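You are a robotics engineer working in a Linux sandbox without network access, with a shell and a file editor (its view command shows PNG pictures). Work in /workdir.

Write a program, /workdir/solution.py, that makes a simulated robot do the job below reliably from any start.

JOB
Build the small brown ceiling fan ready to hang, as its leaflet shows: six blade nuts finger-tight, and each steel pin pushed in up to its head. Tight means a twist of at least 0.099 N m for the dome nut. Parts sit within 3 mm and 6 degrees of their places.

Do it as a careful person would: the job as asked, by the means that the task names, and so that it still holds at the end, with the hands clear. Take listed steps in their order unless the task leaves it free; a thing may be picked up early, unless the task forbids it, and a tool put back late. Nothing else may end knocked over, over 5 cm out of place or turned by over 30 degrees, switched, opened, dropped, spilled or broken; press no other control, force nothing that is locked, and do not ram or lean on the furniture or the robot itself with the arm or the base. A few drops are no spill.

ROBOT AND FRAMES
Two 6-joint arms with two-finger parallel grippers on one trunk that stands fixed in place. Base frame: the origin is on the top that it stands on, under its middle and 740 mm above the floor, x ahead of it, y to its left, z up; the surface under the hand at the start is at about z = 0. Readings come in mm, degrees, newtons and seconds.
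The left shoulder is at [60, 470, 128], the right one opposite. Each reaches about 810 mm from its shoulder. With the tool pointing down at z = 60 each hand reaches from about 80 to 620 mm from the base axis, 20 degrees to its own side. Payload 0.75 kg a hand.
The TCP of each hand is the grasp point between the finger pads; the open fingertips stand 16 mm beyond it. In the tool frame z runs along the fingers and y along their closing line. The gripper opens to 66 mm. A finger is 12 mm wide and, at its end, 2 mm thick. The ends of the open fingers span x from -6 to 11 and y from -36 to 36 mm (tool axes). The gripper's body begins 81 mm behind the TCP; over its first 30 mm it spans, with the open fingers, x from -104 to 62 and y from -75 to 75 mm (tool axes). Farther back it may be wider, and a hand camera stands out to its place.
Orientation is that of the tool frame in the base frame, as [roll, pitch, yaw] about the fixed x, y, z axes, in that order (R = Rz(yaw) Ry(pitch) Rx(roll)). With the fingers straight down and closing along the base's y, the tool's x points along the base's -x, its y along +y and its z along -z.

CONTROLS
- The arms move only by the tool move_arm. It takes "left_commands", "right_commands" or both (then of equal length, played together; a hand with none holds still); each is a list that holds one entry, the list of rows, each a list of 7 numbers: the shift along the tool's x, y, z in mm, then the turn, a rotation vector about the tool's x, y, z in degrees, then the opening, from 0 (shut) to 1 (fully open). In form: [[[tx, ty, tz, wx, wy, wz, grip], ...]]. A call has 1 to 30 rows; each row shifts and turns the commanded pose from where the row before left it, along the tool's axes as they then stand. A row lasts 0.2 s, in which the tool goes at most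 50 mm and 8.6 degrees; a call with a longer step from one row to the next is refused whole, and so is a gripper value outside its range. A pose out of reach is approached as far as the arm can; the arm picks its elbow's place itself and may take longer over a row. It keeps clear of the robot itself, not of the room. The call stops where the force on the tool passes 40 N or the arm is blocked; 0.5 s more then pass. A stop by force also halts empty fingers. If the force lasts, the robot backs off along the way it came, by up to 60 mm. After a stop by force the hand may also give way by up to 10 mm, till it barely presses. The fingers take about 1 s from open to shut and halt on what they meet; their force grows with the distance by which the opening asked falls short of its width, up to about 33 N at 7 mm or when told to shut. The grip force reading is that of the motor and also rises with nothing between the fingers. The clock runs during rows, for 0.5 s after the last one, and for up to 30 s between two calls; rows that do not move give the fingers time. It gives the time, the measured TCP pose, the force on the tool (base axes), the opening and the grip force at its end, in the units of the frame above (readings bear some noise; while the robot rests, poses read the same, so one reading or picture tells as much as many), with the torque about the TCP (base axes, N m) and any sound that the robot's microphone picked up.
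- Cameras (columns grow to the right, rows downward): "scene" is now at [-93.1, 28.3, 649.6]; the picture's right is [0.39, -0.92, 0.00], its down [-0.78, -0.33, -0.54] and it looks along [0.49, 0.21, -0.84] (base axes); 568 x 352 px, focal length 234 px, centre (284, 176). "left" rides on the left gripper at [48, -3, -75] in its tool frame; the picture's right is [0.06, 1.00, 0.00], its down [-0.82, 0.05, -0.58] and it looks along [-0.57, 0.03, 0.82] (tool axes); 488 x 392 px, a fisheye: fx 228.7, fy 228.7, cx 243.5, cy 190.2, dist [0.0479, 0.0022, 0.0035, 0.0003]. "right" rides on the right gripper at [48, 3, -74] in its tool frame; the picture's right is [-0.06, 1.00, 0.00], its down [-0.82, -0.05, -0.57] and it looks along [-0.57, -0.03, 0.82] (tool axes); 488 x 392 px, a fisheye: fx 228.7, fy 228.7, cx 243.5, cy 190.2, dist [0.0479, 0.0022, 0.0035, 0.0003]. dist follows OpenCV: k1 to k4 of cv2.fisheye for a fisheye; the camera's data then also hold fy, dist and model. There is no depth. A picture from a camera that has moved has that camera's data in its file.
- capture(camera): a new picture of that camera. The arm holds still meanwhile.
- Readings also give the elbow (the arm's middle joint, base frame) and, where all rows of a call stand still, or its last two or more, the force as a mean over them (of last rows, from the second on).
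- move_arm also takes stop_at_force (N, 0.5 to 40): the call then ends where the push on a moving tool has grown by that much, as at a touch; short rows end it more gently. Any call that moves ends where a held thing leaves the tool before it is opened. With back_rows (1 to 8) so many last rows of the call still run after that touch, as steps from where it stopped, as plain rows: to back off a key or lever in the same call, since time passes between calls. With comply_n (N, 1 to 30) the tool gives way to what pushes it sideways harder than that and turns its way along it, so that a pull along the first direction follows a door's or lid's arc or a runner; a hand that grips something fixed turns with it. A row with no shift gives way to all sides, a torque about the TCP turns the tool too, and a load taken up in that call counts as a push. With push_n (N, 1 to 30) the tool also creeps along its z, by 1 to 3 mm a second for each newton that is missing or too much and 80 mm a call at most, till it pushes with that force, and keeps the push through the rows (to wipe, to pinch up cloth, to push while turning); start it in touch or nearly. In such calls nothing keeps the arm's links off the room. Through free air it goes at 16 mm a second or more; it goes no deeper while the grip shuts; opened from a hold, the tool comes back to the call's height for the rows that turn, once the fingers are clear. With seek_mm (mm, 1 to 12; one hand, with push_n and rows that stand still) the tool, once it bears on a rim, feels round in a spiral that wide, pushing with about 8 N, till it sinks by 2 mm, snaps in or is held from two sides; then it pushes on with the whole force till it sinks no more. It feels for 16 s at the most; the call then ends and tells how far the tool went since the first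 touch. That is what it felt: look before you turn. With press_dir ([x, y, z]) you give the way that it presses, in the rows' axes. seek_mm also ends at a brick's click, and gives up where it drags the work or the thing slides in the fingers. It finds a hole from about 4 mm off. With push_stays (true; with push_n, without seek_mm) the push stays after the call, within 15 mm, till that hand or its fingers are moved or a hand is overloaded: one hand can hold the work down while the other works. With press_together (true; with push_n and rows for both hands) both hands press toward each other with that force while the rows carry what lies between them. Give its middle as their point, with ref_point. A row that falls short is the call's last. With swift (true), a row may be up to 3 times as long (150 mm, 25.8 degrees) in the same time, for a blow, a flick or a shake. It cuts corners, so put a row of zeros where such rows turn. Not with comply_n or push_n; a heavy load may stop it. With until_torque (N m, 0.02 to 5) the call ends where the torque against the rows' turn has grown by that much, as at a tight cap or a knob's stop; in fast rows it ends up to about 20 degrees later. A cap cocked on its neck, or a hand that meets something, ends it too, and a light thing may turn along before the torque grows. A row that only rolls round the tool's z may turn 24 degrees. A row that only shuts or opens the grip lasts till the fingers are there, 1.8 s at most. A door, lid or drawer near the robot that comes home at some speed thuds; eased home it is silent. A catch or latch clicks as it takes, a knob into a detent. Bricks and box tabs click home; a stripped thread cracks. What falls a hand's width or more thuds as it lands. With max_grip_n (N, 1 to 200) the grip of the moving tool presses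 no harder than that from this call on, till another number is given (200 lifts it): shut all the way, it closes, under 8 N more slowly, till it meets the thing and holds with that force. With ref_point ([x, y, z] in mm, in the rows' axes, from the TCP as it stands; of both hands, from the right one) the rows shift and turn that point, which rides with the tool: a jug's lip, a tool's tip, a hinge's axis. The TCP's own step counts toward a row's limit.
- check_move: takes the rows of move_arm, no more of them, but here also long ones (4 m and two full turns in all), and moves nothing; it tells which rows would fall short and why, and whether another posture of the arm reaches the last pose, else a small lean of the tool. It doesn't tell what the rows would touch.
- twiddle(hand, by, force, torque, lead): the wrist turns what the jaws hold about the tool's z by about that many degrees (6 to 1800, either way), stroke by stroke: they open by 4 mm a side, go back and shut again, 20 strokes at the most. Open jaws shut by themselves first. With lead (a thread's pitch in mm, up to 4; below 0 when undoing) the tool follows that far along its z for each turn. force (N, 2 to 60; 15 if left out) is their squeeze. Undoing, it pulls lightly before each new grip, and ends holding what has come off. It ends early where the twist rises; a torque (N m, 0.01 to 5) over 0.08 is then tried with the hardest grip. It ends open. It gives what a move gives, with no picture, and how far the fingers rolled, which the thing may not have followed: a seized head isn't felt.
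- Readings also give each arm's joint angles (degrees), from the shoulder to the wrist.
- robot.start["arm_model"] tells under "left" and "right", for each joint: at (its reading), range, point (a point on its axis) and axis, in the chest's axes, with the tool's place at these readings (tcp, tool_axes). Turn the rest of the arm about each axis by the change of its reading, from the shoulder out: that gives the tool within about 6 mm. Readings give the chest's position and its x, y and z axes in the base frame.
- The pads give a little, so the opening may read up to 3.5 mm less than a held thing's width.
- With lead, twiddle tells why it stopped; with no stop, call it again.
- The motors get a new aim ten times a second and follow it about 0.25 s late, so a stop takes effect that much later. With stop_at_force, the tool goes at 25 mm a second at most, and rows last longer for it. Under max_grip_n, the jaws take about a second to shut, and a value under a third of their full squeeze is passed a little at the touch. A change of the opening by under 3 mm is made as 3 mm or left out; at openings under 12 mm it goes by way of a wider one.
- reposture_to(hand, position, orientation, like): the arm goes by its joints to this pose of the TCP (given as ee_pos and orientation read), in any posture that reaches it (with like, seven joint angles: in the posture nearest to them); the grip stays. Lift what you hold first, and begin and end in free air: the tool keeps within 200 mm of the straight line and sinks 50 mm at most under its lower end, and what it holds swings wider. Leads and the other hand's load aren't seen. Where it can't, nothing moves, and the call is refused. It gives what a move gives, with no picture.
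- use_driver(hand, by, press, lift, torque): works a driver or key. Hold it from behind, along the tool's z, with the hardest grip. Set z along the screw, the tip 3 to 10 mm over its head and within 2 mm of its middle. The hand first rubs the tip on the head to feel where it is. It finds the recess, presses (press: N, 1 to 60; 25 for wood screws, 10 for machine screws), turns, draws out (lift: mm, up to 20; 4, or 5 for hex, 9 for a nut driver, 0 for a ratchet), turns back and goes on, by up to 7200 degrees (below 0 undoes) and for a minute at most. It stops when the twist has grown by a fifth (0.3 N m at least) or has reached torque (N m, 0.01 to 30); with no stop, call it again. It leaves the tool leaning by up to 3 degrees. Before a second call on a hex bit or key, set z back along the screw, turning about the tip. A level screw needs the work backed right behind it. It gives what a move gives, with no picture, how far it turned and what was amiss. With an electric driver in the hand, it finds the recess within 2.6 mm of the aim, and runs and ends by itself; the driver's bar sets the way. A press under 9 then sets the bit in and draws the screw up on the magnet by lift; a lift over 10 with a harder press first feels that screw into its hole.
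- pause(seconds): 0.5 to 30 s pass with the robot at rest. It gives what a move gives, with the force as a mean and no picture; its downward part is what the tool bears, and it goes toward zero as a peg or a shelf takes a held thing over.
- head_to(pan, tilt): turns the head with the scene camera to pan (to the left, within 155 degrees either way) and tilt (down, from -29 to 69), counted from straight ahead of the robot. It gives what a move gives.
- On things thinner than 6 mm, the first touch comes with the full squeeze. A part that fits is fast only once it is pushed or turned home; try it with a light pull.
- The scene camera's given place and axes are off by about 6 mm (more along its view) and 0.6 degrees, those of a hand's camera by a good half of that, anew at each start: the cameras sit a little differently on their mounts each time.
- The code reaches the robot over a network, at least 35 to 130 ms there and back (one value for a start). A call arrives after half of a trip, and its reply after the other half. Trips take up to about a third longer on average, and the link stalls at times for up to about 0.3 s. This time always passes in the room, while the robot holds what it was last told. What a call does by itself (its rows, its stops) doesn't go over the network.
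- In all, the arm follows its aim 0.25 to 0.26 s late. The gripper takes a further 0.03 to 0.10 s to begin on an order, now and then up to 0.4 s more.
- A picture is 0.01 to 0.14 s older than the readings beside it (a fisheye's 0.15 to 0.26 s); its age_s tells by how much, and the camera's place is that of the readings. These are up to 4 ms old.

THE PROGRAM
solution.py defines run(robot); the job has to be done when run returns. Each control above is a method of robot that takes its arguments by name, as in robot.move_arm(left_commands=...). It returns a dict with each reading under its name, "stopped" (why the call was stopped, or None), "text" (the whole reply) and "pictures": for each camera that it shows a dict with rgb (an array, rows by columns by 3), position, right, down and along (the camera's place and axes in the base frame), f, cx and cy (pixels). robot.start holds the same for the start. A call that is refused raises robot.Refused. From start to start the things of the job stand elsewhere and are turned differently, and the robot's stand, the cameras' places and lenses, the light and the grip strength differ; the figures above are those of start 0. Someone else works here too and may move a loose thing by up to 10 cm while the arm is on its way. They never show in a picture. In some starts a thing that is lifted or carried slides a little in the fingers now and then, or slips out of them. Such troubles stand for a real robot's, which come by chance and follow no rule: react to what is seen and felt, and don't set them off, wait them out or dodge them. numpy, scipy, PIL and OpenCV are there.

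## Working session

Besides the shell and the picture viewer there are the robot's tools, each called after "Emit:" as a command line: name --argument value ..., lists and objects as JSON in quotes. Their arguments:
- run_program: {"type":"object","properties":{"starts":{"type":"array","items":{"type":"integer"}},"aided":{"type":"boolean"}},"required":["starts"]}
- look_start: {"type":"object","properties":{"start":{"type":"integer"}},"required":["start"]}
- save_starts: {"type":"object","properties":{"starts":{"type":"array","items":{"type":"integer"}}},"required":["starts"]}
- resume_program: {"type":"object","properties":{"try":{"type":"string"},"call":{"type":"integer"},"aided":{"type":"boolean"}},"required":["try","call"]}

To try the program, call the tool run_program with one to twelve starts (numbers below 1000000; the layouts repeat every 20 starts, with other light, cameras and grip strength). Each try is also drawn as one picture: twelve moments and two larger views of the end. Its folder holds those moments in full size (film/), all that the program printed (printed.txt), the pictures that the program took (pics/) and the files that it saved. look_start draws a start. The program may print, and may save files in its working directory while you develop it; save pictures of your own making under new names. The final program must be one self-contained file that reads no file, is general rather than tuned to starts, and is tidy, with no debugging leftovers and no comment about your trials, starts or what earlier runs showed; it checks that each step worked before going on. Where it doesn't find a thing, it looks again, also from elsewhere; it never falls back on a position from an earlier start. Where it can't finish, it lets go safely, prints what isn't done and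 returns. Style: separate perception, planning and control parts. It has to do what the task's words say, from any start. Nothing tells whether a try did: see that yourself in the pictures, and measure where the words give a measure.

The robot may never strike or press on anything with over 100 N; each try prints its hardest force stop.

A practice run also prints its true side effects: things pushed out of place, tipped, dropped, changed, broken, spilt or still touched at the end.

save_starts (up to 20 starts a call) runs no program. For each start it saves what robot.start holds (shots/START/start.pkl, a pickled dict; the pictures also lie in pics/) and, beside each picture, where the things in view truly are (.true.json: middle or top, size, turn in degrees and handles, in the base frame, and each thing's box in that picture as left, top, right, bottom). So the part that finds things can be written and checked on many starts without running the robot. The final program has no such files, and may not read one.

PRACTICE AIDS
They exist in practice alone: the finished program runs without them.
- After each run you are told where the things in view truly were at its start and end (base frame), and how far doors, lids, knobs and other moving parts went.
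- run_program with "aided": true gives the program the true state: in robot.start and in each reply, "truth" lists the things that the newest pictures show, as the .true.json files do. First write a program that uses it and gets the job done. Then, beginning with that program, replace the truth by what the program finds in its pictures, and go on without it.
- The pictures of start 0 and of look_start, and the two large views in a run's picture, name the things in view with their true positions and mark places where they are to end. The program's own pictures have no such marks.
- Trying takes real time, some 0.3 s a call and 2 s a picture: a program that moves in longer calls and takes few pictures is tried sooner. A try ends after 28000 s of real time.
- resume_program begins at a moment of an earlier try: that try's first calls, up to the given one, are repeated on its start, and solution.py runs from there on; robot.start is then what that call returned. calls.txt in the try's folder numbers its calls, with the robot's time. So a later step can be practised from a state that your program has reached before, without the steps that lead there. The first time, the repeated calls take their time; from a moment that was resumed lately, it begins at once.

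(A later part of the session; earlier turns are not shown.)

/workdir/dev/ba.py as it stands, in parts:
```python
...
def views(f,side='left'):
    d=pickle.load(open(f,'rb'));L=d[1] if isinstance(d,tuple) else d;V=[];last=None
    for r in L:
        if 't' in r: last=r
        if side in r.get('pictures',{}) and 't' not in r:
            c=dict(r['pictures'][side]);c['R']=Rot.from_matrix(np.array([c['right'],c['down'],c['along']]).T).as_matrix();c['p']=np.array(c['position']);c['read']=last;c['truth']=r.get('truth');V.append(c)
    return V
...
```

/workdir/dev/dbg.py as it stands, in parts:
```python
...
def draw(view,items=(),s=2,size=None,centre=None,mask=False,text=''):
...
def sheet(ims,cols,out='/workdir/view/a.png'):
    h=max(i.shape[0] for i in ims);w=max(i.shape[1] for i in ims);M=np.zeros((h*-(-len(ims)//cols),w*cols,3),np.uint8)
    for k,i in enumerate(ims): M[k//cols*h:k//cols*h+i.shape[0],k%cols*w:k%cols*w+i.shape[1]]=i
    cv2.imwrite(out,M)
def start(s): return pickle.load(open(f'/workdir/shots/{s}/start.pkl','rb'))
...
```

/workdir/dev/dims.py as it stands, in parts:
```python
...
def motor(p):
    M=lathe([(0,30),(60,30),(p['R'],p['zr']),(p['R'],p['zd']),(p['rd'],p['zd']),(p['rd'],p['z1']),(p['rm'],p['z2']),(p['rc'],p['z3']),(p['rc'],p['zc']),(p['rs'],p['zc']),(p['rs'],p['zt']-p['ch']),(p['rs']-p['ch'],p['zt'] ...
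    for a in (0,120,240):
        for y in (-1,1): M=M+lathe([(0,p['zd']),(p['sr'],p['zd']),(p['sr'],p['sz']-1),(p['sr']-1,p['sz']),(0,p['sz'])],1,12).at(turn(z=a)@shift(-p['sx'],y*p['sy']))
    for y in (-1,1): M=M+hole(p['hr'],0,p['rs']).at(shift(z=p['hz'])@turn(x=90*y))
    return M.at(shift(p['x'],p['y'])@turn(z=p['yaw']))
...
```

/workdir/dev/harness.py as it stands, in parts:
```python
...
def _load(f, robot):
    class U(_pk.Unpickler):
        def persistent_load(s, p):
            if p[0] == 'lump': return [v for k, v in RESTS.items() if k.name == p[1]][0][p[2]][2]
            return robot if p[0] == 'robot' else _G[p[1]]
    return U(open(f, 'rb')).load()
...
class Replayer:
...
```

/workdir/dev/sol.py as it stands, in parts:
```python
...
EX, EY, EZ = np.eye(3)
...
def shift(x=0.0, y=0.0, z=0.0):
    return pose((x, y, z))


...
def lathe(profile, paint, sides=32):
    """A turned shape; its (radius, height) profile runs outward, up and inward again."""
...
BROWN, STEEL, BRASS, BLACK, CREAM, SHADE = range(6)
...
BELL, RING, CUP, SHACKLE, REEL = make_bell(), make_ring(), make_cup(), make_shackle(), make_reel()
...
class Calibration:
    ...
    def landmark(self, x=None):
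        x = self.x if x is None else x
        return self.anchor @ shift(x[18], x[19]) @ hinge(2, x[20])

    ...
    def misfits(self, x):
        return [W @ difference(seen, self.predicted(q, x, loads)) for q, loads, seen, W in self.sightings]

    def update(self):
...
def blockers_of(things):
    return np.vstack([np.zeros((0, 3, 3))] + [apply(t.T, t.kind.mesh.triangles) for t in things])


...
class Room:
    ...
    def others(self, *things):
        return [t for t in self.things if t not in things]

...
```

```bash
cd /workdir && cat src/f_planning.py src/h_control.py
```

```text
# ======================================================================================
# Planning: free space and ways through it
# ======================================================================================

class Trouble(Exception):
    """A step cannot go on as it was planned."""


class Obstacles:
    """Convex lumps at their places, over the table."""

    def __init__(self, placed):
        self.planes = [lump.planes @ inv(T) for lump, T in placed]
        self.middles = np.array([apply(T, lump.middle) for lump, T in placed])
        self.radii = np.array([lump.radius for lump, _ in placed])

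    def gap(self, points, margins, limit=30.0, table=True):
        """The least distance of the points, less their margins, to anything; at most limit."""
        least = min(limit, (points[:, 2] - margins).min()) if table else limit
        near = cdist(points, self.middles) - self.radii - margins[:, None] < least
        for k in np.nonzero(near.any(0))[0]:
            planes, chosen = self.planes[k], near[:, k]
            least = min(least, ((points[chosen] @ planes[:, :3].T + planes[:, 3]).max(1) - margins[chosen]).min())
        return least


class Room:
    """All that is known to stand on the table."""

    def __init__(self, shoulders):
        self.things = []
        self.fixtures = [(Lump(drum((55, 0), (55, 110)), 100), np.eye(4)),
                         (Lump(drum((40, 110), (40, 700)), 100), np.eye(4))]
        for x, y, _ in shoulders:
            self.fixtures += [(Lump(drum((108, 0), (108, 25), (70, 60)), 100), shift(x, y)),
                              (Lump(drum((75, 0), (75, 170)), 100), shift(x, y))]

    def others(self, *things):
        return [t for t in self.things if t not in things]

    def obstacles(self, without=(), extra=()):
        things = self.others(*without) + list(extra)
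        return Obstacles(self.fixtures + [(lump, t.T) for t in things for lump in t.kind.lumps])


def finger_skin():
    corners = finger_corners(0, 1)
    return np.vstack([Lump(np.vstack([a, b]), spacing).skin
                      for a, b, spacing in zip(corners, corners[1:], (3.5, 6, 8, 10, 10))])


FINGER_SKIN = finger_skin()
BODY_SKIN = np.vstack([Lump(points, 14).skin for points in HAND_BODY])


def hand_skin(width):
    """Points on the hand, and margins for them that grow with their distance from the fingertips."""
    finger = FINGER_SKIN + (0, width / 2, 0)
    points = np.vstack([finger, finger * (1, -1, 1), BODY_SKIN])
    return points, 0.6 + 0.045 * (FINGERTIP - points[:, 2])


class Planner:
    """Postures and routes of one arm."""

    REACH = np.array([7.5, 7.5, 6.0, 3.5, 3.5, 3.0])

    def __init__(self, calibration):
        self.calibration, self.chain = calibration, calibration.chain
        self.limits = self.chain.limits + (6, -6)
        self.limits[2], self.limits[4, 0] = (24, 150), 14
        self.random = np.random.default_rng(0)

    def posture(self, T):
        q = self.calibration.solve(T)
        if q is None or (q < self.limits[:, 0]).any() or (q > self.limits[:, 1]).any():
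            return None
        return q if np.hypot(*(T[:2, 3] - self.chain.shoulder[:2])) > 160 else None

    def strain(self, q):
        """A cost for postures near the joints' limits."""
        room = np.minimum(q - self.limits[:, 0], self.limits[:, 1] - q)
        return float((ramp(room, 25, 0) ** 2).sum())

    def gap(self, q, obstacles, width, load=None):
        """Free distance round the arm; load holds the points of what it carries, in the tool's axes."""
        frames = self.chain.frames(q + self.calibration.offsets(q))
        shoulder, elbow, wrist = (frames[k][:3, 3] for k in (1, 2, 4))
        links = np.vstack([np.linspace((shoulder + elbow) / 2, elbow, 4), np.linspace(elbow, wrist, 9)])
        points, margins = hand_skin(width)
        if load is not None:
            points, margins = np.vstack([points, load]), np.r_[margins, np.zeros(len(load))]
        return obstacles.gap(np.vstack([apply(frames[-1], points), links]), np.r_[margins, np.full(len(links), 52)])

    def least_gap(self, poses, obstacles, width, load=None):
        """The least free distance along straight lines through the poses; below zero if they cannot be passed."""
        least, last = 30.0, None
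        for A, B in zip(poses, poses[1:] or poses):
            for s in np.linspace(0, 1, int(distance(A, B) / 12) + 2):
                q = self.posture(blend(A, B, s))
                if q is None or last is not None and np.abs(q - last).max() > 25:
                    return -99.0
                least, last = min(least, self.gap(q, obstacles, width, load)), q
                if least < 0:
                    return least
        return least

    def length(self, a, b):
        return np.linalg.norm((a - b) * self.REACH, axis=-1)

    def route(self, start, goal, obstacles, width, load=None, margin=16.0):
        """Postures between which the arm can go straight in its joints."""
        ends = [(q, self.gap(q, obstacles, width, load) - 1) for q in (start, goal)]

        def free(a, b):
            n = int(self.length(a, b) / 12) + 2
            for k in self.random.permutation(n):
                q = a + (b - a) * k / (n - 1)
                needed = min([margin] + [gap + 0.12 * self.length(q, end) for end, gap in ends])
                if self.gap(q, obstacles, width, load) < needed:
                    return False
            return True

        if free(start, goal):
            return [start, goal]
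        trees = [[[start]], [[goal]]]
        for k in range(500):
            tree, other = trees[k % 2], trees[1 - k % 2]
            scatter = min(0.4 + k / 60, 2.5) * np.array([14, 12, 14, 14, 16, 25])
            q = start + (goal - start) * self.random.random() + scatter * (self.random.normal(size=6) - np.eye(6)[1])
            q = np.clip(q, self.limits[:, 0], self.limits[:, 1])
            branch = min(tree, key=lambda path: self.length(path[-1], q))
            q = branch[-1] + (q - branch[-1]) * min(1.0, 300 / (self.length(branch[-1], q) + 1e-9))
            if self.posture(self.calibration.tool(q)) is None or not free(branch[-1], q):
                continue
            tree.append(branch + [q])
            meet = min(other, key=lambda path: self.length(path[-1], q))
            if free(q, meet[-1]):
                return shortened((tree[-1] + meet[::-1])[::-1 if k % 2 else 1], free)
        raise Trouble("no free way for the arm")

    def vantages(self, target, reach, attitudes, obstacles, width=FULL_OPENING, load=None):
        """Those postures with the given yaws and leans from which the camera sees a target beyond the fingers."""
        for yaw, lean in attitudes:
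            tool = pose(target, pointing(yaw, lean))
            q = self.posture(tool @ pose(-self.calibration.mount()[:3, 3] - reach * (rot(-15 * EY) @ EZ)))
            if q is not None and self.gap(q, obstacles, width, load) > 15:
                yield q


def shortened(path, free):
    result, i = [path[0]], 0
    while i < len(path) - 1:
        i = next(j for j in range(len(path) - 1, i, -1) if j == i + 1 or free(path[i], path[j]))
        result.append(path[i])
    return result


# ======================================================================================
# Control of one arm
# ======================================================================================

class Arm:
    """Moves an arm by its calibrated pose, and takes its pictures.

    Friction holds each joint until its aim is some way ahead of it. The arm keeps that lead in its commands,
    on the side toward which the joint is to go.
    """

    def __init__(self, robot, side):
        self.robot, self.side = robot, side
        self.chain = Chain(robot.start, side)
        picture = robot.start["pictures"][side]
        self.calibration = Calibration(self.chain, inv(read_pose(robot.start, side)) @ given_pose(picture))
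        self.planner = Planner(self.calibration)
        self.tint = View(picture, given_pose(picture)).table_colour()
        self.lead = np.array([0.16, 0.52, 0.42, 0.16, 0.16, 0.16])
        self.grip = 1.0
        self.note(robot.start)
        self.aim = self.q.copy()

    def note(self, reply):
        self.reply = reply
        joints = self.chain.angles(reply[self.side + "_joint angles"])
        self.q = self.chain.solve(read_pose(reply, self.side), joints)
        if self.q is None:
            self.q = joints
        self.width = reply[self.side + "_gripper_width"]

    @property
    def tool(self):
        return self.calibration.tool(self.q)

    def sag(self, q):
        return -0.05 * np.abs(self.chain.loads(q)) * np.eye(6)[1]

    def view_of(self, picture, q, width):
        tool = self.calibration.tool(q)
        view = View(picture, tool @ self.calibration.mount(), self.tint)
        view.mask_fingers(tool, width)
        view.shot = picture, q, width
        return view

    def look(self):
        picture = self.robot.capture(camera=self.side)["pictures"][self.side]
        q = self.chain.solve(given_pose(picture) @ inv(self.calibration.given_mount), self.q)
        if q is not None:
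            self.q = q
        return self.view_of(picture, self.q, self.width)

    def send(self, aims, rest=2, **options):
        """Command the aims in turn, one row each; tells whether the arm was stopped on the way."""
        rows, ends, last = [], [], self.chain.tool(self.aim)
        for aim in list(aims) + [aims[-1] if len(aims) else self.aim] * rest:
            goal = self.chain.tool(aim)
            step = difference(last, goal)
            n = int(max(np.linalg.norm(step[:3]) / 48, np.linalg.norm(step[3:]) / 8.4)) + 1
            parts = [blend(last, goal, k / n) for k in range(n + 1)]
            rows += [[*map(float, difference(a, b)), float(self.grip)] for a, b in zip(parts, parts[1:])]
            ends += [aim] * n
            last = goal
        for k in range(0, len(rows), 30):
            self.note(self.robot.move_arm(**{self.side + "_commands": [rows[k:k + 30]]}, **options))
            self.aim = ends[k:k + 30][-1]
            if self.reply["stopped"] or any("out of reach" in key for key in self.reply):
                self.aim = self.q.copy()
                return True
        return False

    def follow(self, path, rest=2, touching=False, **options):
        """Go through postures. Unless the hand may be touching something, a stop is a trouble."""
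        start, due = self.q.copy(), self.q.copy()
        lead, sides, aims = self.aim - self.q - self.sag(self.q), np.zeros(6), []
        for q in path:
            moving = np.abs(q - due) > 0.02
            sides = np.where(moving, np.sign(q - due), sides)
            lead = np.where(moving, sides * self.lead, lead)
            if not aims:
                aims.append(due + lead + self.sag(due))
            due = np.where(moving, q, due)
            aims.append(due + lead + self.sag(due))
        stopped = self.send(aims, rest, **options)
        if stopped and not touching:
            raise Trouble(f"the {self.side} arm was stopped: {self.reply['stopped'] or 'out of reach'}")
        if not touching:
            slid = (sides != 0) & (np.abs(self.q - start) > 0.1) & (np.abs(self.q - due) < 1.5)
            self.aim = np.where(slid, self.q + lead + self.sag(self.q), self.aim)
        return stopped

    def travel(self, route):
        for a, b in zip(route, route[1:]):
            tools = [self.chain.tool(q) for q in np.linspace(a, b, 9)]
            steps = np.array([difference(A, B) for A, B in zip(tools, tools[1:])])
            rows = 8 * max(np.linalg.norm(steps[:, :3], axis=1).max() / 40,
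                           np.linalg.norm(steps[:, 3:], axis=1).max() / 7.8)
            self.follow([a + (b - a) * s for s in eased(rows)], rest=2 if b is route[-1] else 0)

    def postures(self, goal, step):
        start, q, path = self.tool, self.q, []
        for s in eased(max(distance(start, goal) / step, np.linalg.norm(difference(start, goal)[3:]) / 4)):
            q = self.calibration.solve(blend(start, goal, s), q)
            if q is None:
                raise Trouble("a pose is out of reach")
            path.append(q)
        return path

    def line(self, goal, step=12.0, **options):
        return self.follow(self.postures(goal, step), **options)

    def settle(self, goal, point=(0, 0, 0), within=0.3, loose=None, tries=5):
        """Bring a point that rides with the tool exactly to its place; along the direction loose it may miss."""
        weights = np.diag([1, 1, 1, 0.8, 0.8, 0.5])
        if loose is not None:
            weights[:3, :3] -= 0.75 * np.outer(loose, loose)

        def miss(q):
            T = self.calibration.tool(q)
            return weights @ np.r_[apply(goal, point) - apply(T, point), rotvec(goal[:3, :3] @ T[:3, :3].T)]

        for _ in range(tries):
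            error = miss(self.q)
            if np.linalg.norm(error[:3]) < within and np.linalg.norm(error[3:]) < 0.3 + within:
                break
            J = np.array([(error - miss(self.q + step)) / 0.01 for step in 0.01 * np.eye(6)]).T
            self.follow([self.q + self.cheapest_step(J, error)])
        return np.linalg.norm(miss(self.q)[:3])

    def cheapest_step(self, J, error):
        """The joints' step against an error. A joint stays put if its friction would add more error than it saves."""
        lead = self.aim - self.q - self.sag(self.q)
        best = (np.inf, None)
        for chosen in itertools.product((False, True), repeat=6):
            k, step = np.array(chosen), np.zeros(6)
            step[k] = np.linalg.solve(J[:, k].T @ J[:, k] + 0.01 * np.eye(k.sum()), J[:, k].T @ error)
            scatter = np.where(step * lead > 0, 0.04, 0.04 + 0.2 * self.lead) * k
            cost = ((error - J @ step) ** 2).sum() + ((J * scatter) ** 2).sum()
            best = min(best, (cost, step), key=lambda pair: pair[0])
        return best[1]

    def open_to(self, width, **options):
        self.grip = float(np.clip(width / FULL_OPENING, 0, 1))
        self.send([], rest=1, **options)
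        return self.width


def eased(rows):
    """Fractions of a way, one for each row, that start and end gently."""
    n = int(np.ceil(rows))
    speeds = np.ones(max(n, 1)) if n < 4 else np.r_[0.35, 0.7, np.ones(n - 2), 0.65, 0.3]
    return np.cumsum(speeds) / speeds.sum()
```

```bash
cd /workdir && cat src/i_survey.py dev/harness.py dev/x_survey.py dev/dbg.py tools/build.sh
```

```text
# ======================================================================================
# The job: first getting to know the table and the arms
# ======================================================================================

def ranked(yaw, lean, yaws=range(-180, 180, 20), leans=(0, 15, 30, 45)):
    """Tool attitudes in the order of their nearness to the wanted one."""
    return sorted(itertools.product(yaws, leans), key=lambda a: abs(wrap(a[0] - yaw)) + 2.5 * abs(a[1] - lean))


class Workshop:
    """The two arms and what they know of the table."""

    def __init__(self, robot):
        self.robot = robot
        self.left, self.right = Arm(robot, "left"), Arm(robot, "right")
        self.room = Room([arm.chain.shoulder for arm in (self.left, self.right)])
        self.motor = None

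    def move(self, arm, q, held=None, extra=()):
        """Take an arm to a posture along a free route."""
        obstacles = self.room.obstacles([held and held.thing], extra)
        arm.travel(arm.planner.route(arm.q, q, obstacles, arm.width, held and held.skin))

    def look_at(self, arm, target, reach, attitudes, extra=()):
        """A picture of a place from the first attitude that can be had, or None."""
        obstacles = self.room.obstacles(extra=extra)
        for further in (0, 50, -50, 110):
            for q in arm.planner.vantages(target, reach + further, attitudes, obstacles, arm.width):
                self.move(arm, q, extra=extra)
                return arm.look()
        return None

    def find_fingers(self, arm):
        pictures = [self.robot.start["pictures"][arm.side]]
        for _ in range(3):
            found = fit_fingers(pictures[-1:], arm.calibration.given_mount, arm.tint)
            if found.support > 0.8:
                arm.calibration.see_fingers(found)
                arm.calibration.update()
                return
            arm.open_to(FULL_OPENING)
            arm.line(arm.tool @ turn(z=25))
            pictures.append(arm.look().shot[0])

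    def sight_landmark(self, arm, view, kind, blockers=None):
        """Improve an arm's calibration by a picture of its landmark."""
        calibration, q = arm.calibration, view.shot[1]
        found = fit(kind.mesh, [(calibration.landmark(), 2 * calibration.doubt(q))], [view], blockers, keep=3)
        if found.support > 0.55 and found.count > 120:
            calibration.sightings.append(calibration.sighting(q, view.T, found))
            calibration.update()

    def overview(self):
        """Find the motor and the boards behind the parts with the head's camera."""
        picture = self.robot.start["pictures"]["scene"]
        for pan in (10, 35, -15, None):
            view = View(picture, given_pose(picture))
            found = detect(MOTOR, [view], [], 1)
            if found:
                self.motor = Thing(MOTOR, level(found[0].T))
                self.motor.fitted = True
                self.room.things.append(self.motor)
                return view
            if pan is not None:
                self.robot.head_to(pan=pan, tilt=55)
                picture = self.robot.capture(camera="scene")["pictures"]["scene"]
        raise Trouble("the motor is not to be seen")

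    def survey(self):
        arm, scene = self.left, self.overview()
        fixed = list(self.room.fixtures)
        self.room.fixtures += [(lump, shift(-20)) for lump in find_backdrop(scene)]
        self.room.fixtures.append((Lump(brick((130, 560), (-400, 540), (0, 75)), 200), np.eye(4)))
        self.room.fixtures += [(Lump(drum((45, -20), (45, 215)), 100), found.T)
                               for found in detect(ROD, [scene], [self.motor], 2)]
        self.find_fingers(arm)
        arm.calibration.anchor = self.motor.T
        views, target = [], self.motor.T[:3, 3] + 65 * EZ
        for yaw, lean, reach in ((-40, 0, 300), (80, 0, 260), (20, 30, 290), (0, 45, 300), (-60, 30, 230),
                                 (-100, 45, 290), (-140, 15, 260), (-180, 0, 240)):
            views.append(self.look_at(arm, target, reach, ranked(yaw, lean)))
            if views[-1]:
                self.sight_landmark(arm, views[-1], MOTOR)
        if len(arm.calibration.sightings) < 5:
            raise Trouble("the hand's camera does not make out the motor")
        for x, y, yaw, lean in ((330, -110, -80, 30), (480, 140, -20, 15), (470, 370, 0, 15), (280, 380, -20, 0)):
            views.append(self.look_at(arm, (x, y, 0), 310, ranked(yaw, lean)))
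        views = [arm.view_of(*view.shot) for view in views if view]
        self.room.fixtures = fixed
        self.motor.T = self.drilled(arm.calibration.landmark(), views)
        for kind, count in KIT.items():
            self.admit(kind, detect(kind, views, self.room.things, count))
        whole = sum((t.kind.mesh.at(t.T) for t in self.room.things if t.kind.paint == BROWN), Mesh())
        error = fit(whole, [(np.eye(4), spread([6, 6, 12, 1, 1, 1], scene.T, np.eye(4)))], [scene])
        scene.T = inv(error.T) @ scene.T
        self.room.fixtures += [(lump, np.eye(4)) for lump in find_backdrop(scene)]
        return views

    def admit(self, kind, results):
        things = [Thing(kind, found.T) for found in results]
        self.room.things += things
        self.room.fixtures += [found.holder for found in results if found.holder]
        return things

    @staticmethod
    def drilled(T, views):
        """The motor's pose, turned so that its spindle's hole runs along y."""
        def darkness(yaw):
            total = 0
            for view, side in itertools.product(views, (-1, 1)):
                mouth = apply(T @ turn(z=yaw), (0, 7 * side, COLLAR + ROD_HOLES[0]))
                if angle_between(view.eye - mouth, mouth - apply(T, (0, 0, mouth[2]))) < 65 and view.shows(mouth):
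                    light = lookup(view.colour, view.project(mouth + np.outer((0, -6, 6), EZ))[None])[0, :, 2]
                    total += light[1:].mean() - light[0]
            return total
        return T @ turn(z=max((0, 120, 240), key=darkness))


# ---------------- development harness (not part of the final program) ----------------
import pickle as _pk, time as _tm, os as _os, traceback as _tb
np.set_printoptions(precision=2, suppress=True, linewidth=200)
_G = globals()
class _P(_pk.Pickler):
    def persistent_id(s, o):
        if isinstance(o, Kind): return ('g', [k for k, v in _G.items() if v is o][0])
        if isinstance(o, type) and _G.get(o.__name__) is o and o.__module__ == Kind.__module__: return ('g', o.__name__)
        if isinstance(o, (Recorder, Replayer)): return ('robot', 0)
        if isinstance(o, Lump):
            for k, v in RESTS.items():
                for i, r in enumerate(v):
                    if r[2] is o: return ('lump', k.name, i)
    def reducer_override(s, o):
        if not isinstance(o, type) and type(o).__module__ == Kind.__module__ and _G.get(type(o).__name__) is type(o):
            d = dict(o.__dict__)
            if isinstance(o, View): d['maps'] = {}
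            return object.__new__, (type(o),), d
        return NotImplemented
def _load(f, robot):
    class U(_pk.Unpickler):
        def persistent_load(s, p):
            if p[0] == 'lump': return [v for k, v in RESTS.items() if k.name == p[1]][0][p[2]][2]
            return robot if p[0] == 'robot' else _G[p[1]]
    return U(open(f, 'rb')).load()
def _strip(r):
    r = dict(r)
    if r.get('pictures'): r['pictures'] = {c: {k: v for k, v in p.items() if k != 'rgb'} for c, p in r['pictures'].items()}
    return r
class Recorder:
    live = True
    def __init__(s, robot, n=0):
        s.r, s.start, s.Refused, s.n, s.log, s.wall = robot, robot.start, robot.Refused, n, {}, {}
        s.log['start'] = robot.start; s.truth = robot.start.get('truth'); s.t = 0
    def __getattr__(s, name):
        def call(**k):
            t = _tm.time()
            try: r = getattr(s.r, name)(**k)
            except s.Refused as e:
                print('REFUSED', name, e); raise
            s.n += 1; s.log[s.n] = (name, k, _strip(r)); s.wall[name] = s.wall.get(name, 0) + _tm.time() - t
            s.truth = r.get('truth', s.truth); s.t = r.get('t', s.t)
            extra = [l for l in r.get('text', '').split('\n') if not l.startswith(('t:', 'left_', 'right_', 'chest', 'head pan', 'truth'))]
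            if extra and name != 'capture': print('   #%d %s:' % (s.n, name), ' | '.join(extra)[:600])
            return r
        return call
    def save(s): _pk.dump(s.log, open('log.pkl', 'wb'))
class Replayer:
    live = False
    class Refused(Exception): pass
    def __init__(s, folder, n=0):
        s.f, s.n, s.log = folder, n, _pk.load(open(folder + '/log.pkl', 'rb')); s.start = s.log['start']; s.truth = None; s.t = 0; s.wall = {}
    def reply(s, n):
        r = dict(s.log[n][2])
        if r.get('pictures'): r['pictures'] = {c: {**p, 'rgb': cv2.imread('%s/pics/%03d_%s.png' % (s.f, n, c))[..., ::-1].copy()} for c, p in r['pictures'].items()}
        return r
    def __getattr__(s, name):
        def call(**k):
            if s.n + 1 not in s.log or s.log[s.n + 1][0] != name: raise EOFError('replay diverges at %d: %s' % (s.n + 1, name))
            s.n += 1; r = s.reply(s.n); s.truth = r.get('truth', s.truth); s.t = r.get('t', s.t)
            return r
        return call
    def save(s): pass
def checkpoint(job, name):
    R = job.robot
    print('== %s  call %d  t %.0f  cpu %.0f  wall' % (name, R.n, R.t, _tm.process_time()), {k: round(v) for k, v in R.wall.items()}, flush=True)
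    if R.live: _P(open('ck_%03d.pkl' % R.n, 'wb')).dump(job); R.save()
RESUME = None
def run(robot):
    R = Recorder(robot, RESUME[1] if RESUME else 0)
    try:
        job = None
        if RESUME: job = _load('/workdir/runs/%s/ck_%03d.pkl' % RESUME, R)
        experiment(R, job)
    except Exception: print(_tb.format_exc())
    finally: R.save(); print('calls', R.n, 't', R.t, 'cpu', round(_tm.process_time()), {k: round(v) for k, v in R.wall.items()})
def experiment(R, job):
    job = Workshop(R); views = job.survey()
    for t in job.room.things: print(t.kind.name, t.middle, round(heading(t.T[:3,0]),1), round(tilt_of(t.T),1))
    c = job.left.calibration; print(c.x, len(c.sightings), np.sqrt(np.mean(np.square(c.misfits(c.x)),0)))
    job.views = views
    checkpoint(job, 'surveyed')
import sys,pickle,time,glob,json,os;sys.path[:0]=['/workdir/dev']
exec(compile(''.join(open(f).read() for f in sorted(glob.glob('/workdir/src/*.py'))),'/workdir/dev/sol.py','exec'))
open('/workdir/dev/sol.py','w').write(''.join(open(f).read() for f in sorted(glob.glob('/workdir/src/*.py'))))
np.set_printoptions(precision=2,suppress=True,linewidth=200)
NOB=np.zeros((0,3,3))
def draw(view,items=(),s=2,size=None,centre=None,mask=False,text=''):
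    H,W=view.rgb.shape[:2];g=-1 if view.dist is not None else 1
    m=view.size/2 if centre is None else view.project(np.array(centre,float));w,h=(W,H) if size is None else (size,size)
    A=np.array([[g*s,0,s*w/2-g*s*m[0]],[0,g*s,s*h/2-g*s*m[1]]],float);src=view.rgb[...,::-1].copy()
    if mask: src[cv2.morphologyEx(view.free,cv2.MORPH_GRADIENT,np.ones((2,2)))>0]=(255,0,255)
    im=cv2.warpAffine(src,A,(int(w*s),int(h*s)),flags=cv2.INTER_CUBIC)
    for it in items:
        o=Outline(view,it[0],it[1],it[3] if len(it)>3 else NOB,2000)
        for p in view.project(apply(it[1],o.local))@A[:,:2].T+A[:,2]: cv2.circle(im,tuple(p.round().astype(int)),0,it[2] if len(it)>2 else (0,255,0),-1)
    cv2.putText(im,str(text),(3,14),0,.45,(0,255,255));return im
def sheet(ims,cols,out='/workdir/view/a.png'):
    h=max(i.shape[0] for i in ims);w=max(i.shape[1] for i in ims);M=np.zeros((h*-(-len(ims)//cols),w*cols,3),np.uint8)
    for k,i in enumerate(ims): M[k//cols*h:k//cols*h+i.shape[0],k%cols*w:k%cols*w+i.shape[1]]=i
    cv2.imwrite(out,M)
def start(s): return pickle.load(open(f'/workdir/shots/{s}/start.pkl','rb'))
def readpose(r,side): return pose(r[side+'_ee_pos'],Rotation.from_euler('xyz',r[side+'_orientation'],degrees=True).as_matrix())
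#!/bin/bash
# build.sh [extra files]: concatenates src/*.py (+extras) into solution.py ; also dev/sol.py without extras
cd /workdir; cat src/*.py > dev/sol.py; cat src/*.py "$@" > solution.py
```

Emit:
run_program --starts '[0]' --aided true

```text
start 0: the program ran to its end; ended at 46 s after 24 calls; force stops 0; side effects: none; picture: runs/010_start0/film.png
truly, at the start (base frame, mm): short fan blade middle [310.0, -4.0, 8.0], turned -1.0 degrees; short fan blade middle [344.0, -115.0, 8.0], turned 2.0 degrees; short fan blade middle [482.0, -231.0, 8.0], turned -1.0 degrees; down rod middle [385.0, 490.0, 105.0], turned -90.0 degrees; steel pin middle [440.0, 410.0, 15.0], turned -177.0 degrees; bell canopy middle [220.0, 323.0, 33.0], turned -90.0 degrees; trim ring middle [355.0, 342.0, 6.0], turned -76.0 degrees; cup canopy middle [261.0, 456.0, 27.0], turned -79.0 degrees; shackle middle [380.0, 401.0, 31.0], turned -59.0 degrees; steel pin middle [480.0, 410.0, 15.0], turned -3.0 degrees; rubber reel middle [430.0, 335.0, 23.0], turned 0.0 degrees; steel pin middle [520.0, 410.0, 15.0], turned -177.0 degrees; dome nut middle [393.0, 209.0, 8.0], turned -83.0 degrees; dome nut middle [468.0, 296.0, 8.0], turned -92.0 degrees; dome nut middle [497.0, 230.0, 8.0], turned -88.0 degrees; dome nut middle [474.0, 196.0, 8.0], turned -126.0 degrees
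truly, at the end (base frame, mm): short fan blade middle [310.0, -4.0, 8.0], turned -1.0 degrees; short fan blade middle [344.0, -115.0, 8.0], turned 2.0 degrees; short fan blade middle [482.0, -231.0, 8.0], turned -1.0 degrees; down rod middle [385.0, 490.0, 105.0], turned -90.0 degrees; steel pin middle [440.0, 410.0, 15.0], turned -177.0 degrees; bell canopy middle [220.0, 323.0, 33.0], turned -90.0 degrees; trim ring middle [355.0, 342.0, 6.0], turned -76.0 degrees; cup canopy middle [261.0, 456.0, 27.0], turned -79.0 degrees; shackle middle [380.0, 401.0, 31.0], turned -59.0 degrees; steel pin middle [480.0, 410.0, 15.0], turned -3.0 degrees; rubber reel middle [430.0, 335.0, 23.0], turned 0.0 degrees; steel pin middle [520.0, 410.0, 15.0], turned -177.0 degrees; dome nut middle [393.0, 209.0, 8.0], turned -83.0 degrees; dome nut middle [468.0, 296.0, 8.0], turned -92.0 degrees; dome nut middle [497.0, 230.0, 8.0], turned -88.0 degrees; dome nut middle [474.0, 196.0, 8.0], turned -126.0 degrees
   #1 move_arm: left joints allow a turn about the tool's z of: [180.0, -160.0]
   #3 move_arm: left joints allow a turn about the tool's z of: [300.0, -40.0]
   #5 move_arm: left joints allow a turn about the tool's z of: [270.0, -70.0]
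   #7 move_arm: left joints allow a turn about the tool's z of: [280.0, -60.0]
   #9 move_arm: left joints allow a turn about the tool's z of: [140.0, -200.0]
   #11 move_arm: left joints allow a turn about the tool's z of: [50.0, -290.0]
   #13 move_arm: left joints allow a turn about the tool's z of: [60.0, -280.0]
   #15 move_arm: left joints allow a turn about the tool's z of: [40.0, -310.0]
   #17 move_arm: left joints allow a turn about the tool's z of: [140.0, -200.0]
   #19 move_arm: left joints allow a turn about the tool's z of: [200.0, -150.0]
   #21 move_arm: left joints allow a turn about the tool's z of: [220.0, -120.0]
   #23 move_arm: left joints allow a turn about the tool's z of: [170.0, -170.0]
motor [342.32 151.5   69.  ] -0.1 0.0
blade [317.24  -3.22   9.93] -1.0 0.7
blade [ 351.27 -112.67   10.65] 3.0 1.0
blade [ 490.84 -232.79    7.07] -1.7 0.6
rod [392.45 491.24 105.69] 76.2 0.3
bell canopy [227.17 324.98  32.26] -0.0 0.6
cup canopy [268.33 458.39  26.61] -0.0 0.2
trim ring [361.78 344.35   3.33] -0.0 0.6
reel [437.21 336.72  23.16] -0.6 89.6
pin [ 407.91 -360.13   13.74] 87.2 90.1
pin [547.48 322.4   12.68] -2.1 90.2
pin [ 579.59 -333.91   14.99] 102.3 89.8
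nut [505.09 231.53   6.64] 7.5 0.3
nut [480.16 197.49   7.27] 24.8 0.3
nut [476.08 298.33   7.14] -0.6 0.3
nut [514.44  49.28   8.94] 51.3 0.4
nut [397.97 208.87   6.77] 12.3 0.3
nut [414.93 103.14   7.33] 13.9 0.0
[-0.17  0.41  0.52  0.81 -1.84 -1.89  0.   -0.02 -0.15 -0.39 -0.31 -0.    4.33  1.27  2.24 -0.14  0.56  0.02  5.78 -2.62 -1.18] 8 [0.49 0.86 0.48 0.79 1.02 0.37]
== surveyed  call 24  t 46  cpu 13  wall {'move_arm': 52, 'capture': 31}
calls 24 t 45.6 cpu 13 {'move_arm': 52, 'capture': 31}
```

View /workdir/runs/010_start0/film.png

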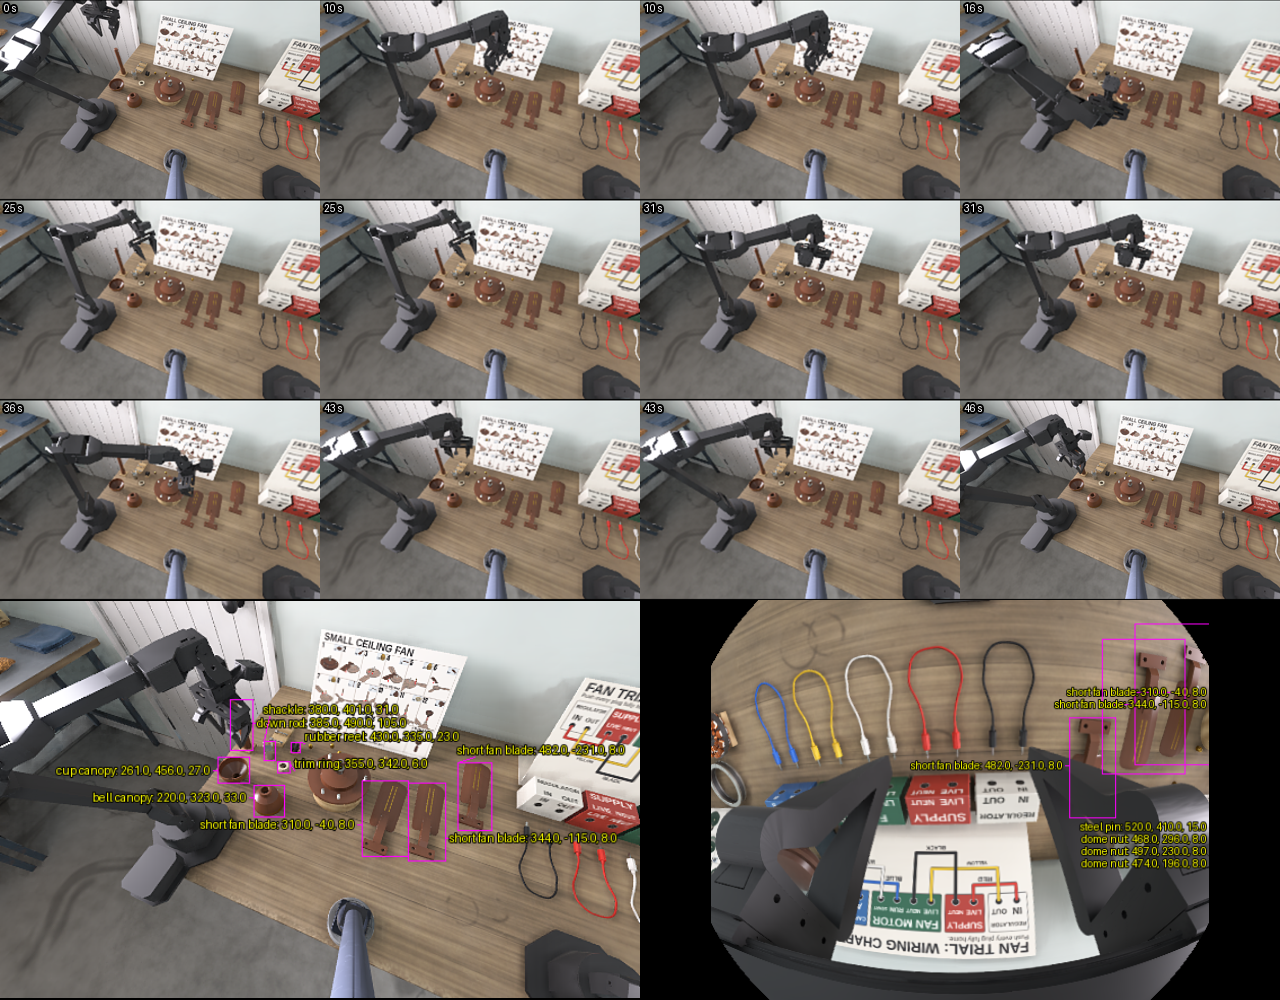

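```bash
cd /workdir && ls runs/010_start0 runs/010_start0/pics && cat runs/010_start0/calls.txt | cut -c1-200 | head -40; cat tools/mont.py
```

```text
runs/010_start0:
calls.txt
ck_024.pkl
film
film.png
log.pkl
pics
printed.txt
solution.py

runs/010_start0/pics:
000_left.json
000_left.png
000_right.json
000_right.png
000_scene.json
000_scene.png
002_left.json
002_left.png
005_left.json
005_left.png
007_left.json
007_left.png
010_left.json
010_left.png
012_left.json
012_left.png
015_left.json
015_left.png
017_left.json
017_left.png
020_left.json
020_left.png
022_left.json
022_left.png
025_left.json
025_left.png
028_left.json
028_left.png
030_left.json
030_left.png
1 4.3 s move_arm
2 4.4 s capture
3 9.6 s move_arm
4 9.7 s capture
5 13.2 s move_arm
6 13.4 s capture
7 16.0 s move_arm
8 16.1 s capture
9 20.7 s move_arm
10 20.8 s capture
11 24.8 s move_arm
12 24.9 s capture
13 28.0 s move_arm
14 28.1 s capture
15 31.1 s move_arm
16 31.2 s capture
17 36.0 s move_arm
18 36.1 s capture
19 39.6 s move_arm
20 39.7 s capture
21 42.6 s move_arm
22 42.7 s capture
23 45.6 s move_arm
24 45.8 s capture
import sys,cv2,numpy as np
# mont.py out cols scale rot files...
out,cols,s,rot=sys.argv[1],int(sys.argv[2]),float(sys.argv[3]),int(sys.argv[4])
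ims=[]
for f in sys.argv[5:]:
    im=cv2.imread(f)
    if rot: im=im[::-1,::-1].copy()
    im=cv2.resize(im,None,fx=s,fy=s,interpolation=cv2.INTER_CUBIC if s>=1 else cv2.INTER_AREA)
    cv2.putText(im,f.split('/')[-1][:-4],(3,14),0,0.5,(0,255,255),1);ims.append(im)
h=max(i.shape[0] for i in ims);w=max(i.shape[1] for i in ims)
rows=-(-len(ims)//cols);M=np.zeros((h*rows,w*cols,3),np.uint8)
for k,i in enumerate(ims): M[k//cols*h:k//cols*h+i.shape[0],k%cols*w:k%cols*w+i.shape[1]]=i
cv2.imwrite(out,M)
```

```bash
cd /workdir && python - <<'E'
import re
s=open('dev/harness.py').read()
s=s.replace("""        if r.get('pictures'): r['pictures'] = {c: {**p, 'rgb': cv2.imread('%s/pics/%03d_%s.png' % (s.f, n, c))[..., ::-1].copy()} for c, p in r['pictures'].items()}
""","""        if r.get('pictures'):
            import glob
            caps = [k for k in s.log if k != 'start' and s.log[k][2].get('pictures')]
            files = [f for f in sorted(glob.glob(s.f + '/pics/*.png'), key=lambda f: int(f.split('/')[-1].split('_')[0])) if '/000_' not in f]
            f = files[len(files) - len(caps) + caps.index(n)]
            r['pictures'] = {c: {**p, 'rgb': cv2.imread(f)[..., ::-1].copy()} for c, p in r['pictures'].items()}
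""")
s=s.replace("'head pan', 'truth'))]","'head pan', 'truth', 'left joints allow', 'right joints allow'))]")
open('dev/harness.py','w').write(s)
E
cat >> dev/dbg.py <<'E'
exec(open('/workdir/dev/harness.py').read())
def ck(run,n=None):
    f=glob.glob(f'/workdir/runs/{run}*')[0] if '_' not in run else f'/workdir/runs/{run}'
    p=sorted(glob.glob(f+'/ck_*.pkl'),key=lambda p:int(p.split('_')[-1][:-4]))[-1] if n is None else f+'/ck_%03d.pkl'%n
    return _load(p,Replayer(f,int(p.split('_')[-1][:-4])))
E
cat > /tmp/a.py <<'E'
exec(open('/workdir/dev/dbg.py').read())
job=ck('010')
B=blockers_of(job.room.things)
sheet([draw(v,[(t.kind.mesh,t.T,(0,255,0),blockers_of(job.room.others(t))) for t in job.room.things],s=1,text=k) for k,v in enumerate(job.views)],4)
E
python /tmp/a.py
```

```text
(no output)
```

View /workdir/view/a.png

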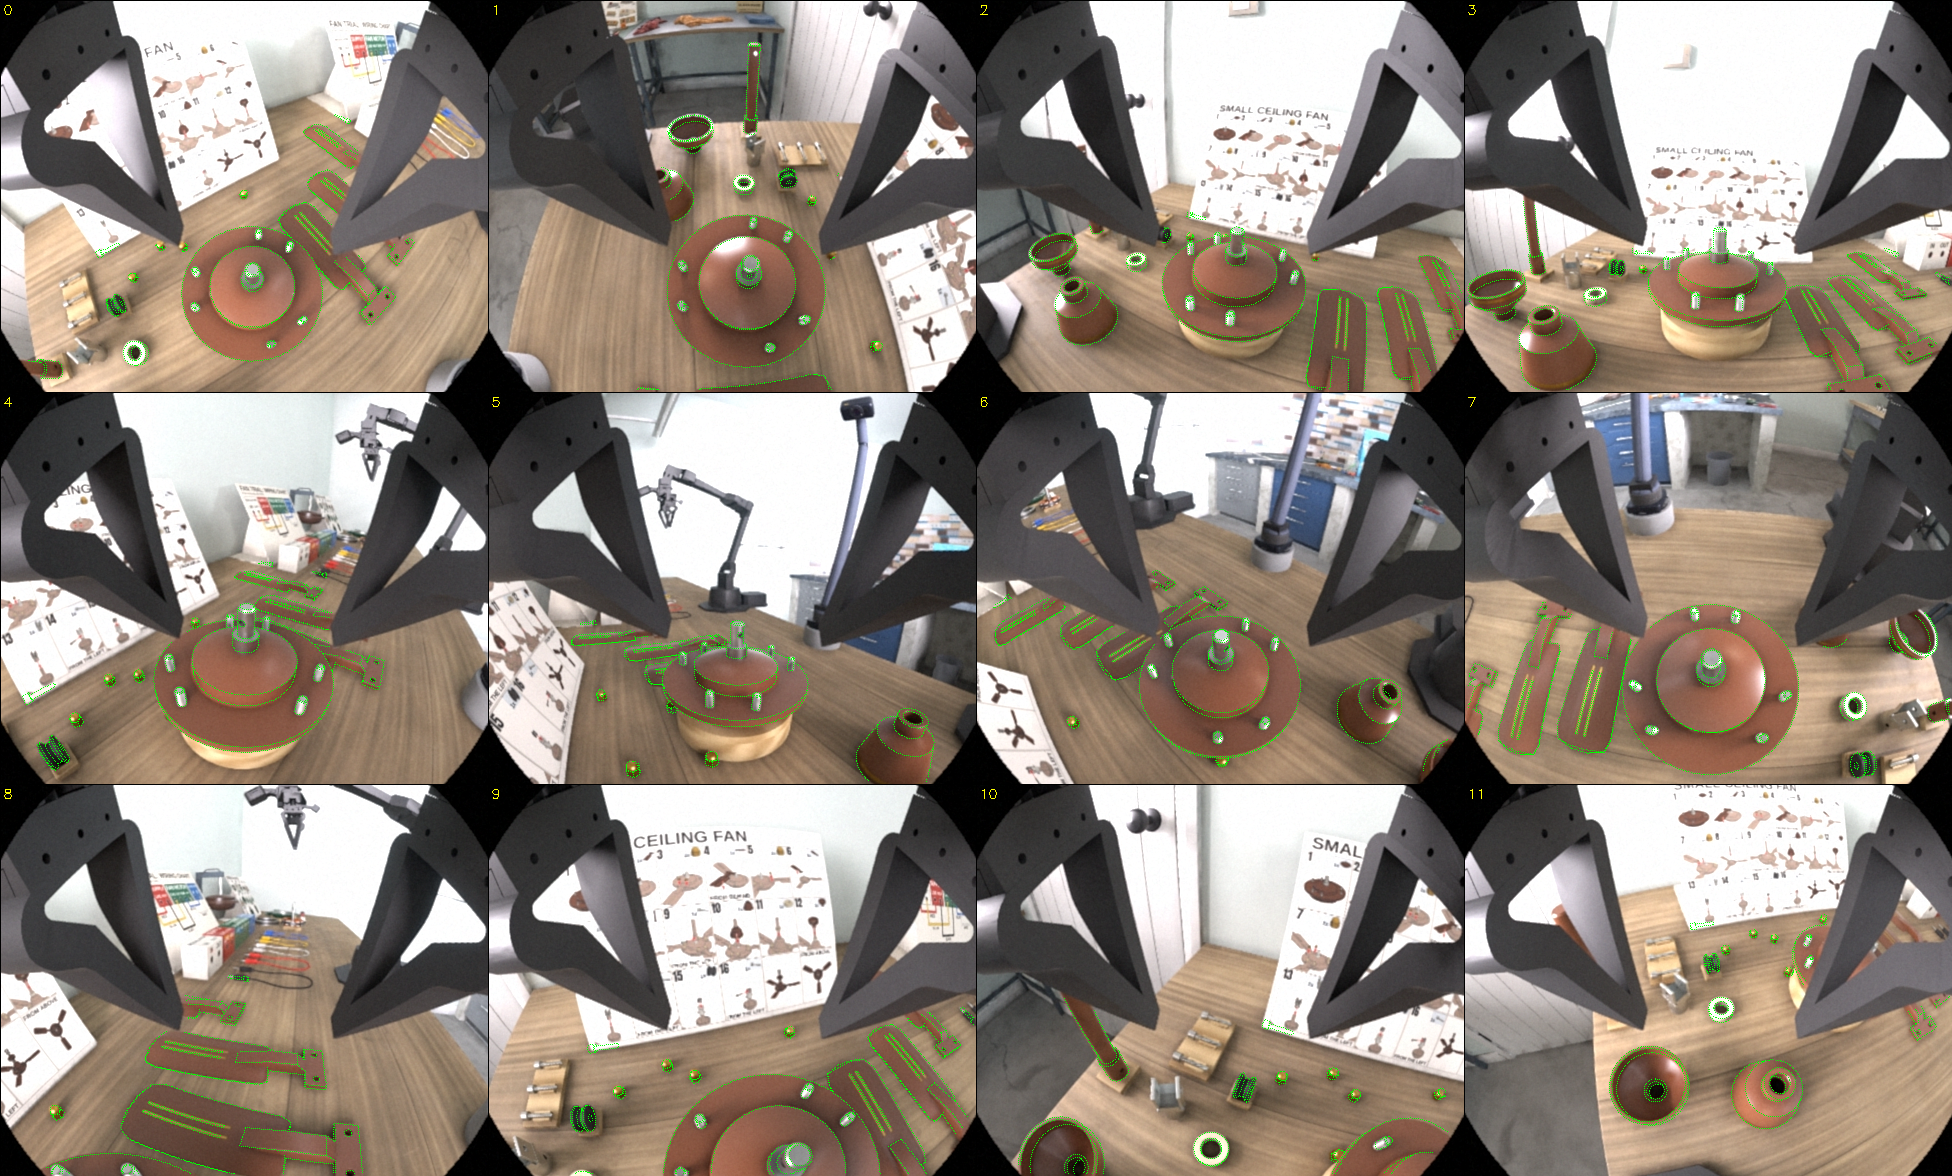

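```bash
cd /workdir && cat > /tmp/a.py <<'E'
exec(open('/workdir/dev/dbg.py').read())
job=ck('010'); R=job.robot
c=job.left.calibration
print(c.x); print(np.sqrt(np.diag(c.C)))
print(c.landmark()[:3,3], c.anchor[:3,3])
print(R.start['truth'][:3])
print(R.start['arm_model']['left']); print(R.start['chest position'],R.start['chest axes'])
for m in c.misfits(c.x): print(m)
print(np.array([s[0] for s in c.sightings]))
# force landmark to truth
import copy
c2=copy.deepcopy(c); c2.anchor=shift(335,150); c2.SIGMAS=c.SIGMAS.copy(); c2.SIGMAS[18:]=0.05; c2.x[18:]=0; c2.update(); c2.update()
print(c2.x, np.sum(np.square(c2.misfits(c2.x))), np.sum(np.square(c.misfits(c.x))))
E
python /tmp/a.py
```

```text
[-0.17  0.41  0.52  0.81 -1.84 -1.89  0.   -0.02 -0.15 -0.39 -0.31 -0.    4.33  1.27  2.24 -0.14  0.56  0.02  5.78 -2.62 -1.18]
[1.2  0.22 0.85 0.05 0.11 0.3  0.   0.02 0.19 0.21 0.29 0.   0.4  0.37 0.33 0.08 0.16 0.21 6.77 5.79 1.21]
[342.32 151.5    0.  ] [336.49 154.01   0.  ]
[{'name': 'short fan blade', 'centre': [310.0, -4.0, 8.0], 'size': [244.0, 80.0, 16.0], 'yaw': -1.0, 'tilt': 0, 'foot_top_z': [0.0, 16.0]}, {'name': 'short fan blade', 'centre': [344.0, -115.0, 8.0], 'size': [244.0, 80.0, 16.0], 'yaw': 2.0, 'tilt': 0, 'foot_top_z': [0.0, 16.0]}, {'name': 'short fan blade', 'centre': [482.0, -231.0, 8.0], 'size': [244.0, 80.0, 16.0], 'yaw': -1.0, 'tilt': 0, 'foot_top_z': [0.0, 16.0]}]
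{'at': [3.73, -14.27, 0.0, 86.78, -0.08, 108.24, 3.69], 'range': [[-175.0, 175.0], [-104.0, 70.0], [0.0, 0.0], [2.0, 178.0], [-175.0, 175.0], [-105.0, 126.0], [-175.0, 175.0]], 'point': [[60.0, 470.0, -48.0], [60.0, 470.0, 0.0], [60.0, 470.0, 0.0], [43.8, 471.1, 305.5], [234.2, 458.6, 365.6], [329.3, 452.4, 395.6], [328.0, 452.7, 290.9]], 'axis': [[0.0, 0.0, -1.0], [0.0651, 0.9979, 0.0], [0.0, 0.0, 0.0], [0.0651, 0.9979, 0.0], [-0.9518, 0.062, -0.3005], [0.0646, 0.9979, 0.0013], [0.013, -0.0021, 0.9999]], 'slides': [False, False, False, False, False, False, False], 'tcp': [326.8, 452.9, 195.9], 'tool_axes': [[-0.9999, -0.0005, 0.0122], [-0.0004, 1.0, 0.0022], [-0.0122, 0.0021, -0.9999]]}
[0.0, -0.0, 127.9] [[1.0, 0.0, 0.0], [0.0, 1.0, 0.0], [0.0, 0.0, 1.0]]
[ 0.12 -1.08 -0.46  1.11 -0.46  0.39]
[ 0.11 -0.1  -0.9   0.26 -2.07 -0.2 ]
[-0.81  0.08 -0.33 -0.17 -0.51  0.22]
[-0.28  1.67 -0.02  0.89 -1.31  0.63]
[-0.18  0.07  0.24 -0.   -0.24 -0.24]
[ 0.65 -1.28  0.73 -0.76 -0.31  0.65]
[ 0.78  0.59  0.31  0.56 -0.54 -0.03]
[-0.28  0.05  0.07  1.42 -1.22  0.04]
[[ -50.03    7.04   70.97    0.27  102.14  -10.03]
 [ -50.78   15.18   66.17   -0.94  100.41 -130.55]
 [ -80.95    8.05   84.72   28.28   95.52  -99.56]
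 [ -97.5    -5.01  113.42   44.53   83.96 -106.42]
 [ -40.13  -22.08  125.02  -14.5    51.11   28.07]
 [  -5.92   15.79   86.79  -41.86   98.9   118.14]
 [ -32.96   15.49   69.54  -15.    101.25  107.03]
 [ -46.81   13.94   72.72   -1.01   95.79  134.72]]
[-1.15 -0.5   0.53  0.9  -1.87 -2.83  0.    0.04 -0.01  0.31 -0.42  0.    3.    1.31  1.71 -0.19  0.76  0.12  0.01 -0.01 -0.05] 114.57491705813088 24.237279530415833
```

```bash
cd /workdir && cat > /tmp/a.py <<'E'
exec(open('/workdir/dev/dbg.py').read())
job=ck('010')
st=lathe([(0,0),(70,0),(70,30),(0,30)],BROWN,48)
ims=[draw(job.views[k],[(st,job.motor.T,(0,255,0),blockers_of([]))],s=3,size=220,centre=job.motor.T[:3,3]+30*EZ,text=k) for k in (3,5,4)]
ring=[t for t in job.room.things if t.kind is RING][0]
ims+=[draw(job.views[k],[(RING.mesh,ring.T)],s=10,size=66,centre=ring.middle,text=k) for k in (10,2,7)]
sheet(ims,3)
E
python /tmp/a.py
```

```text
(no output)
```

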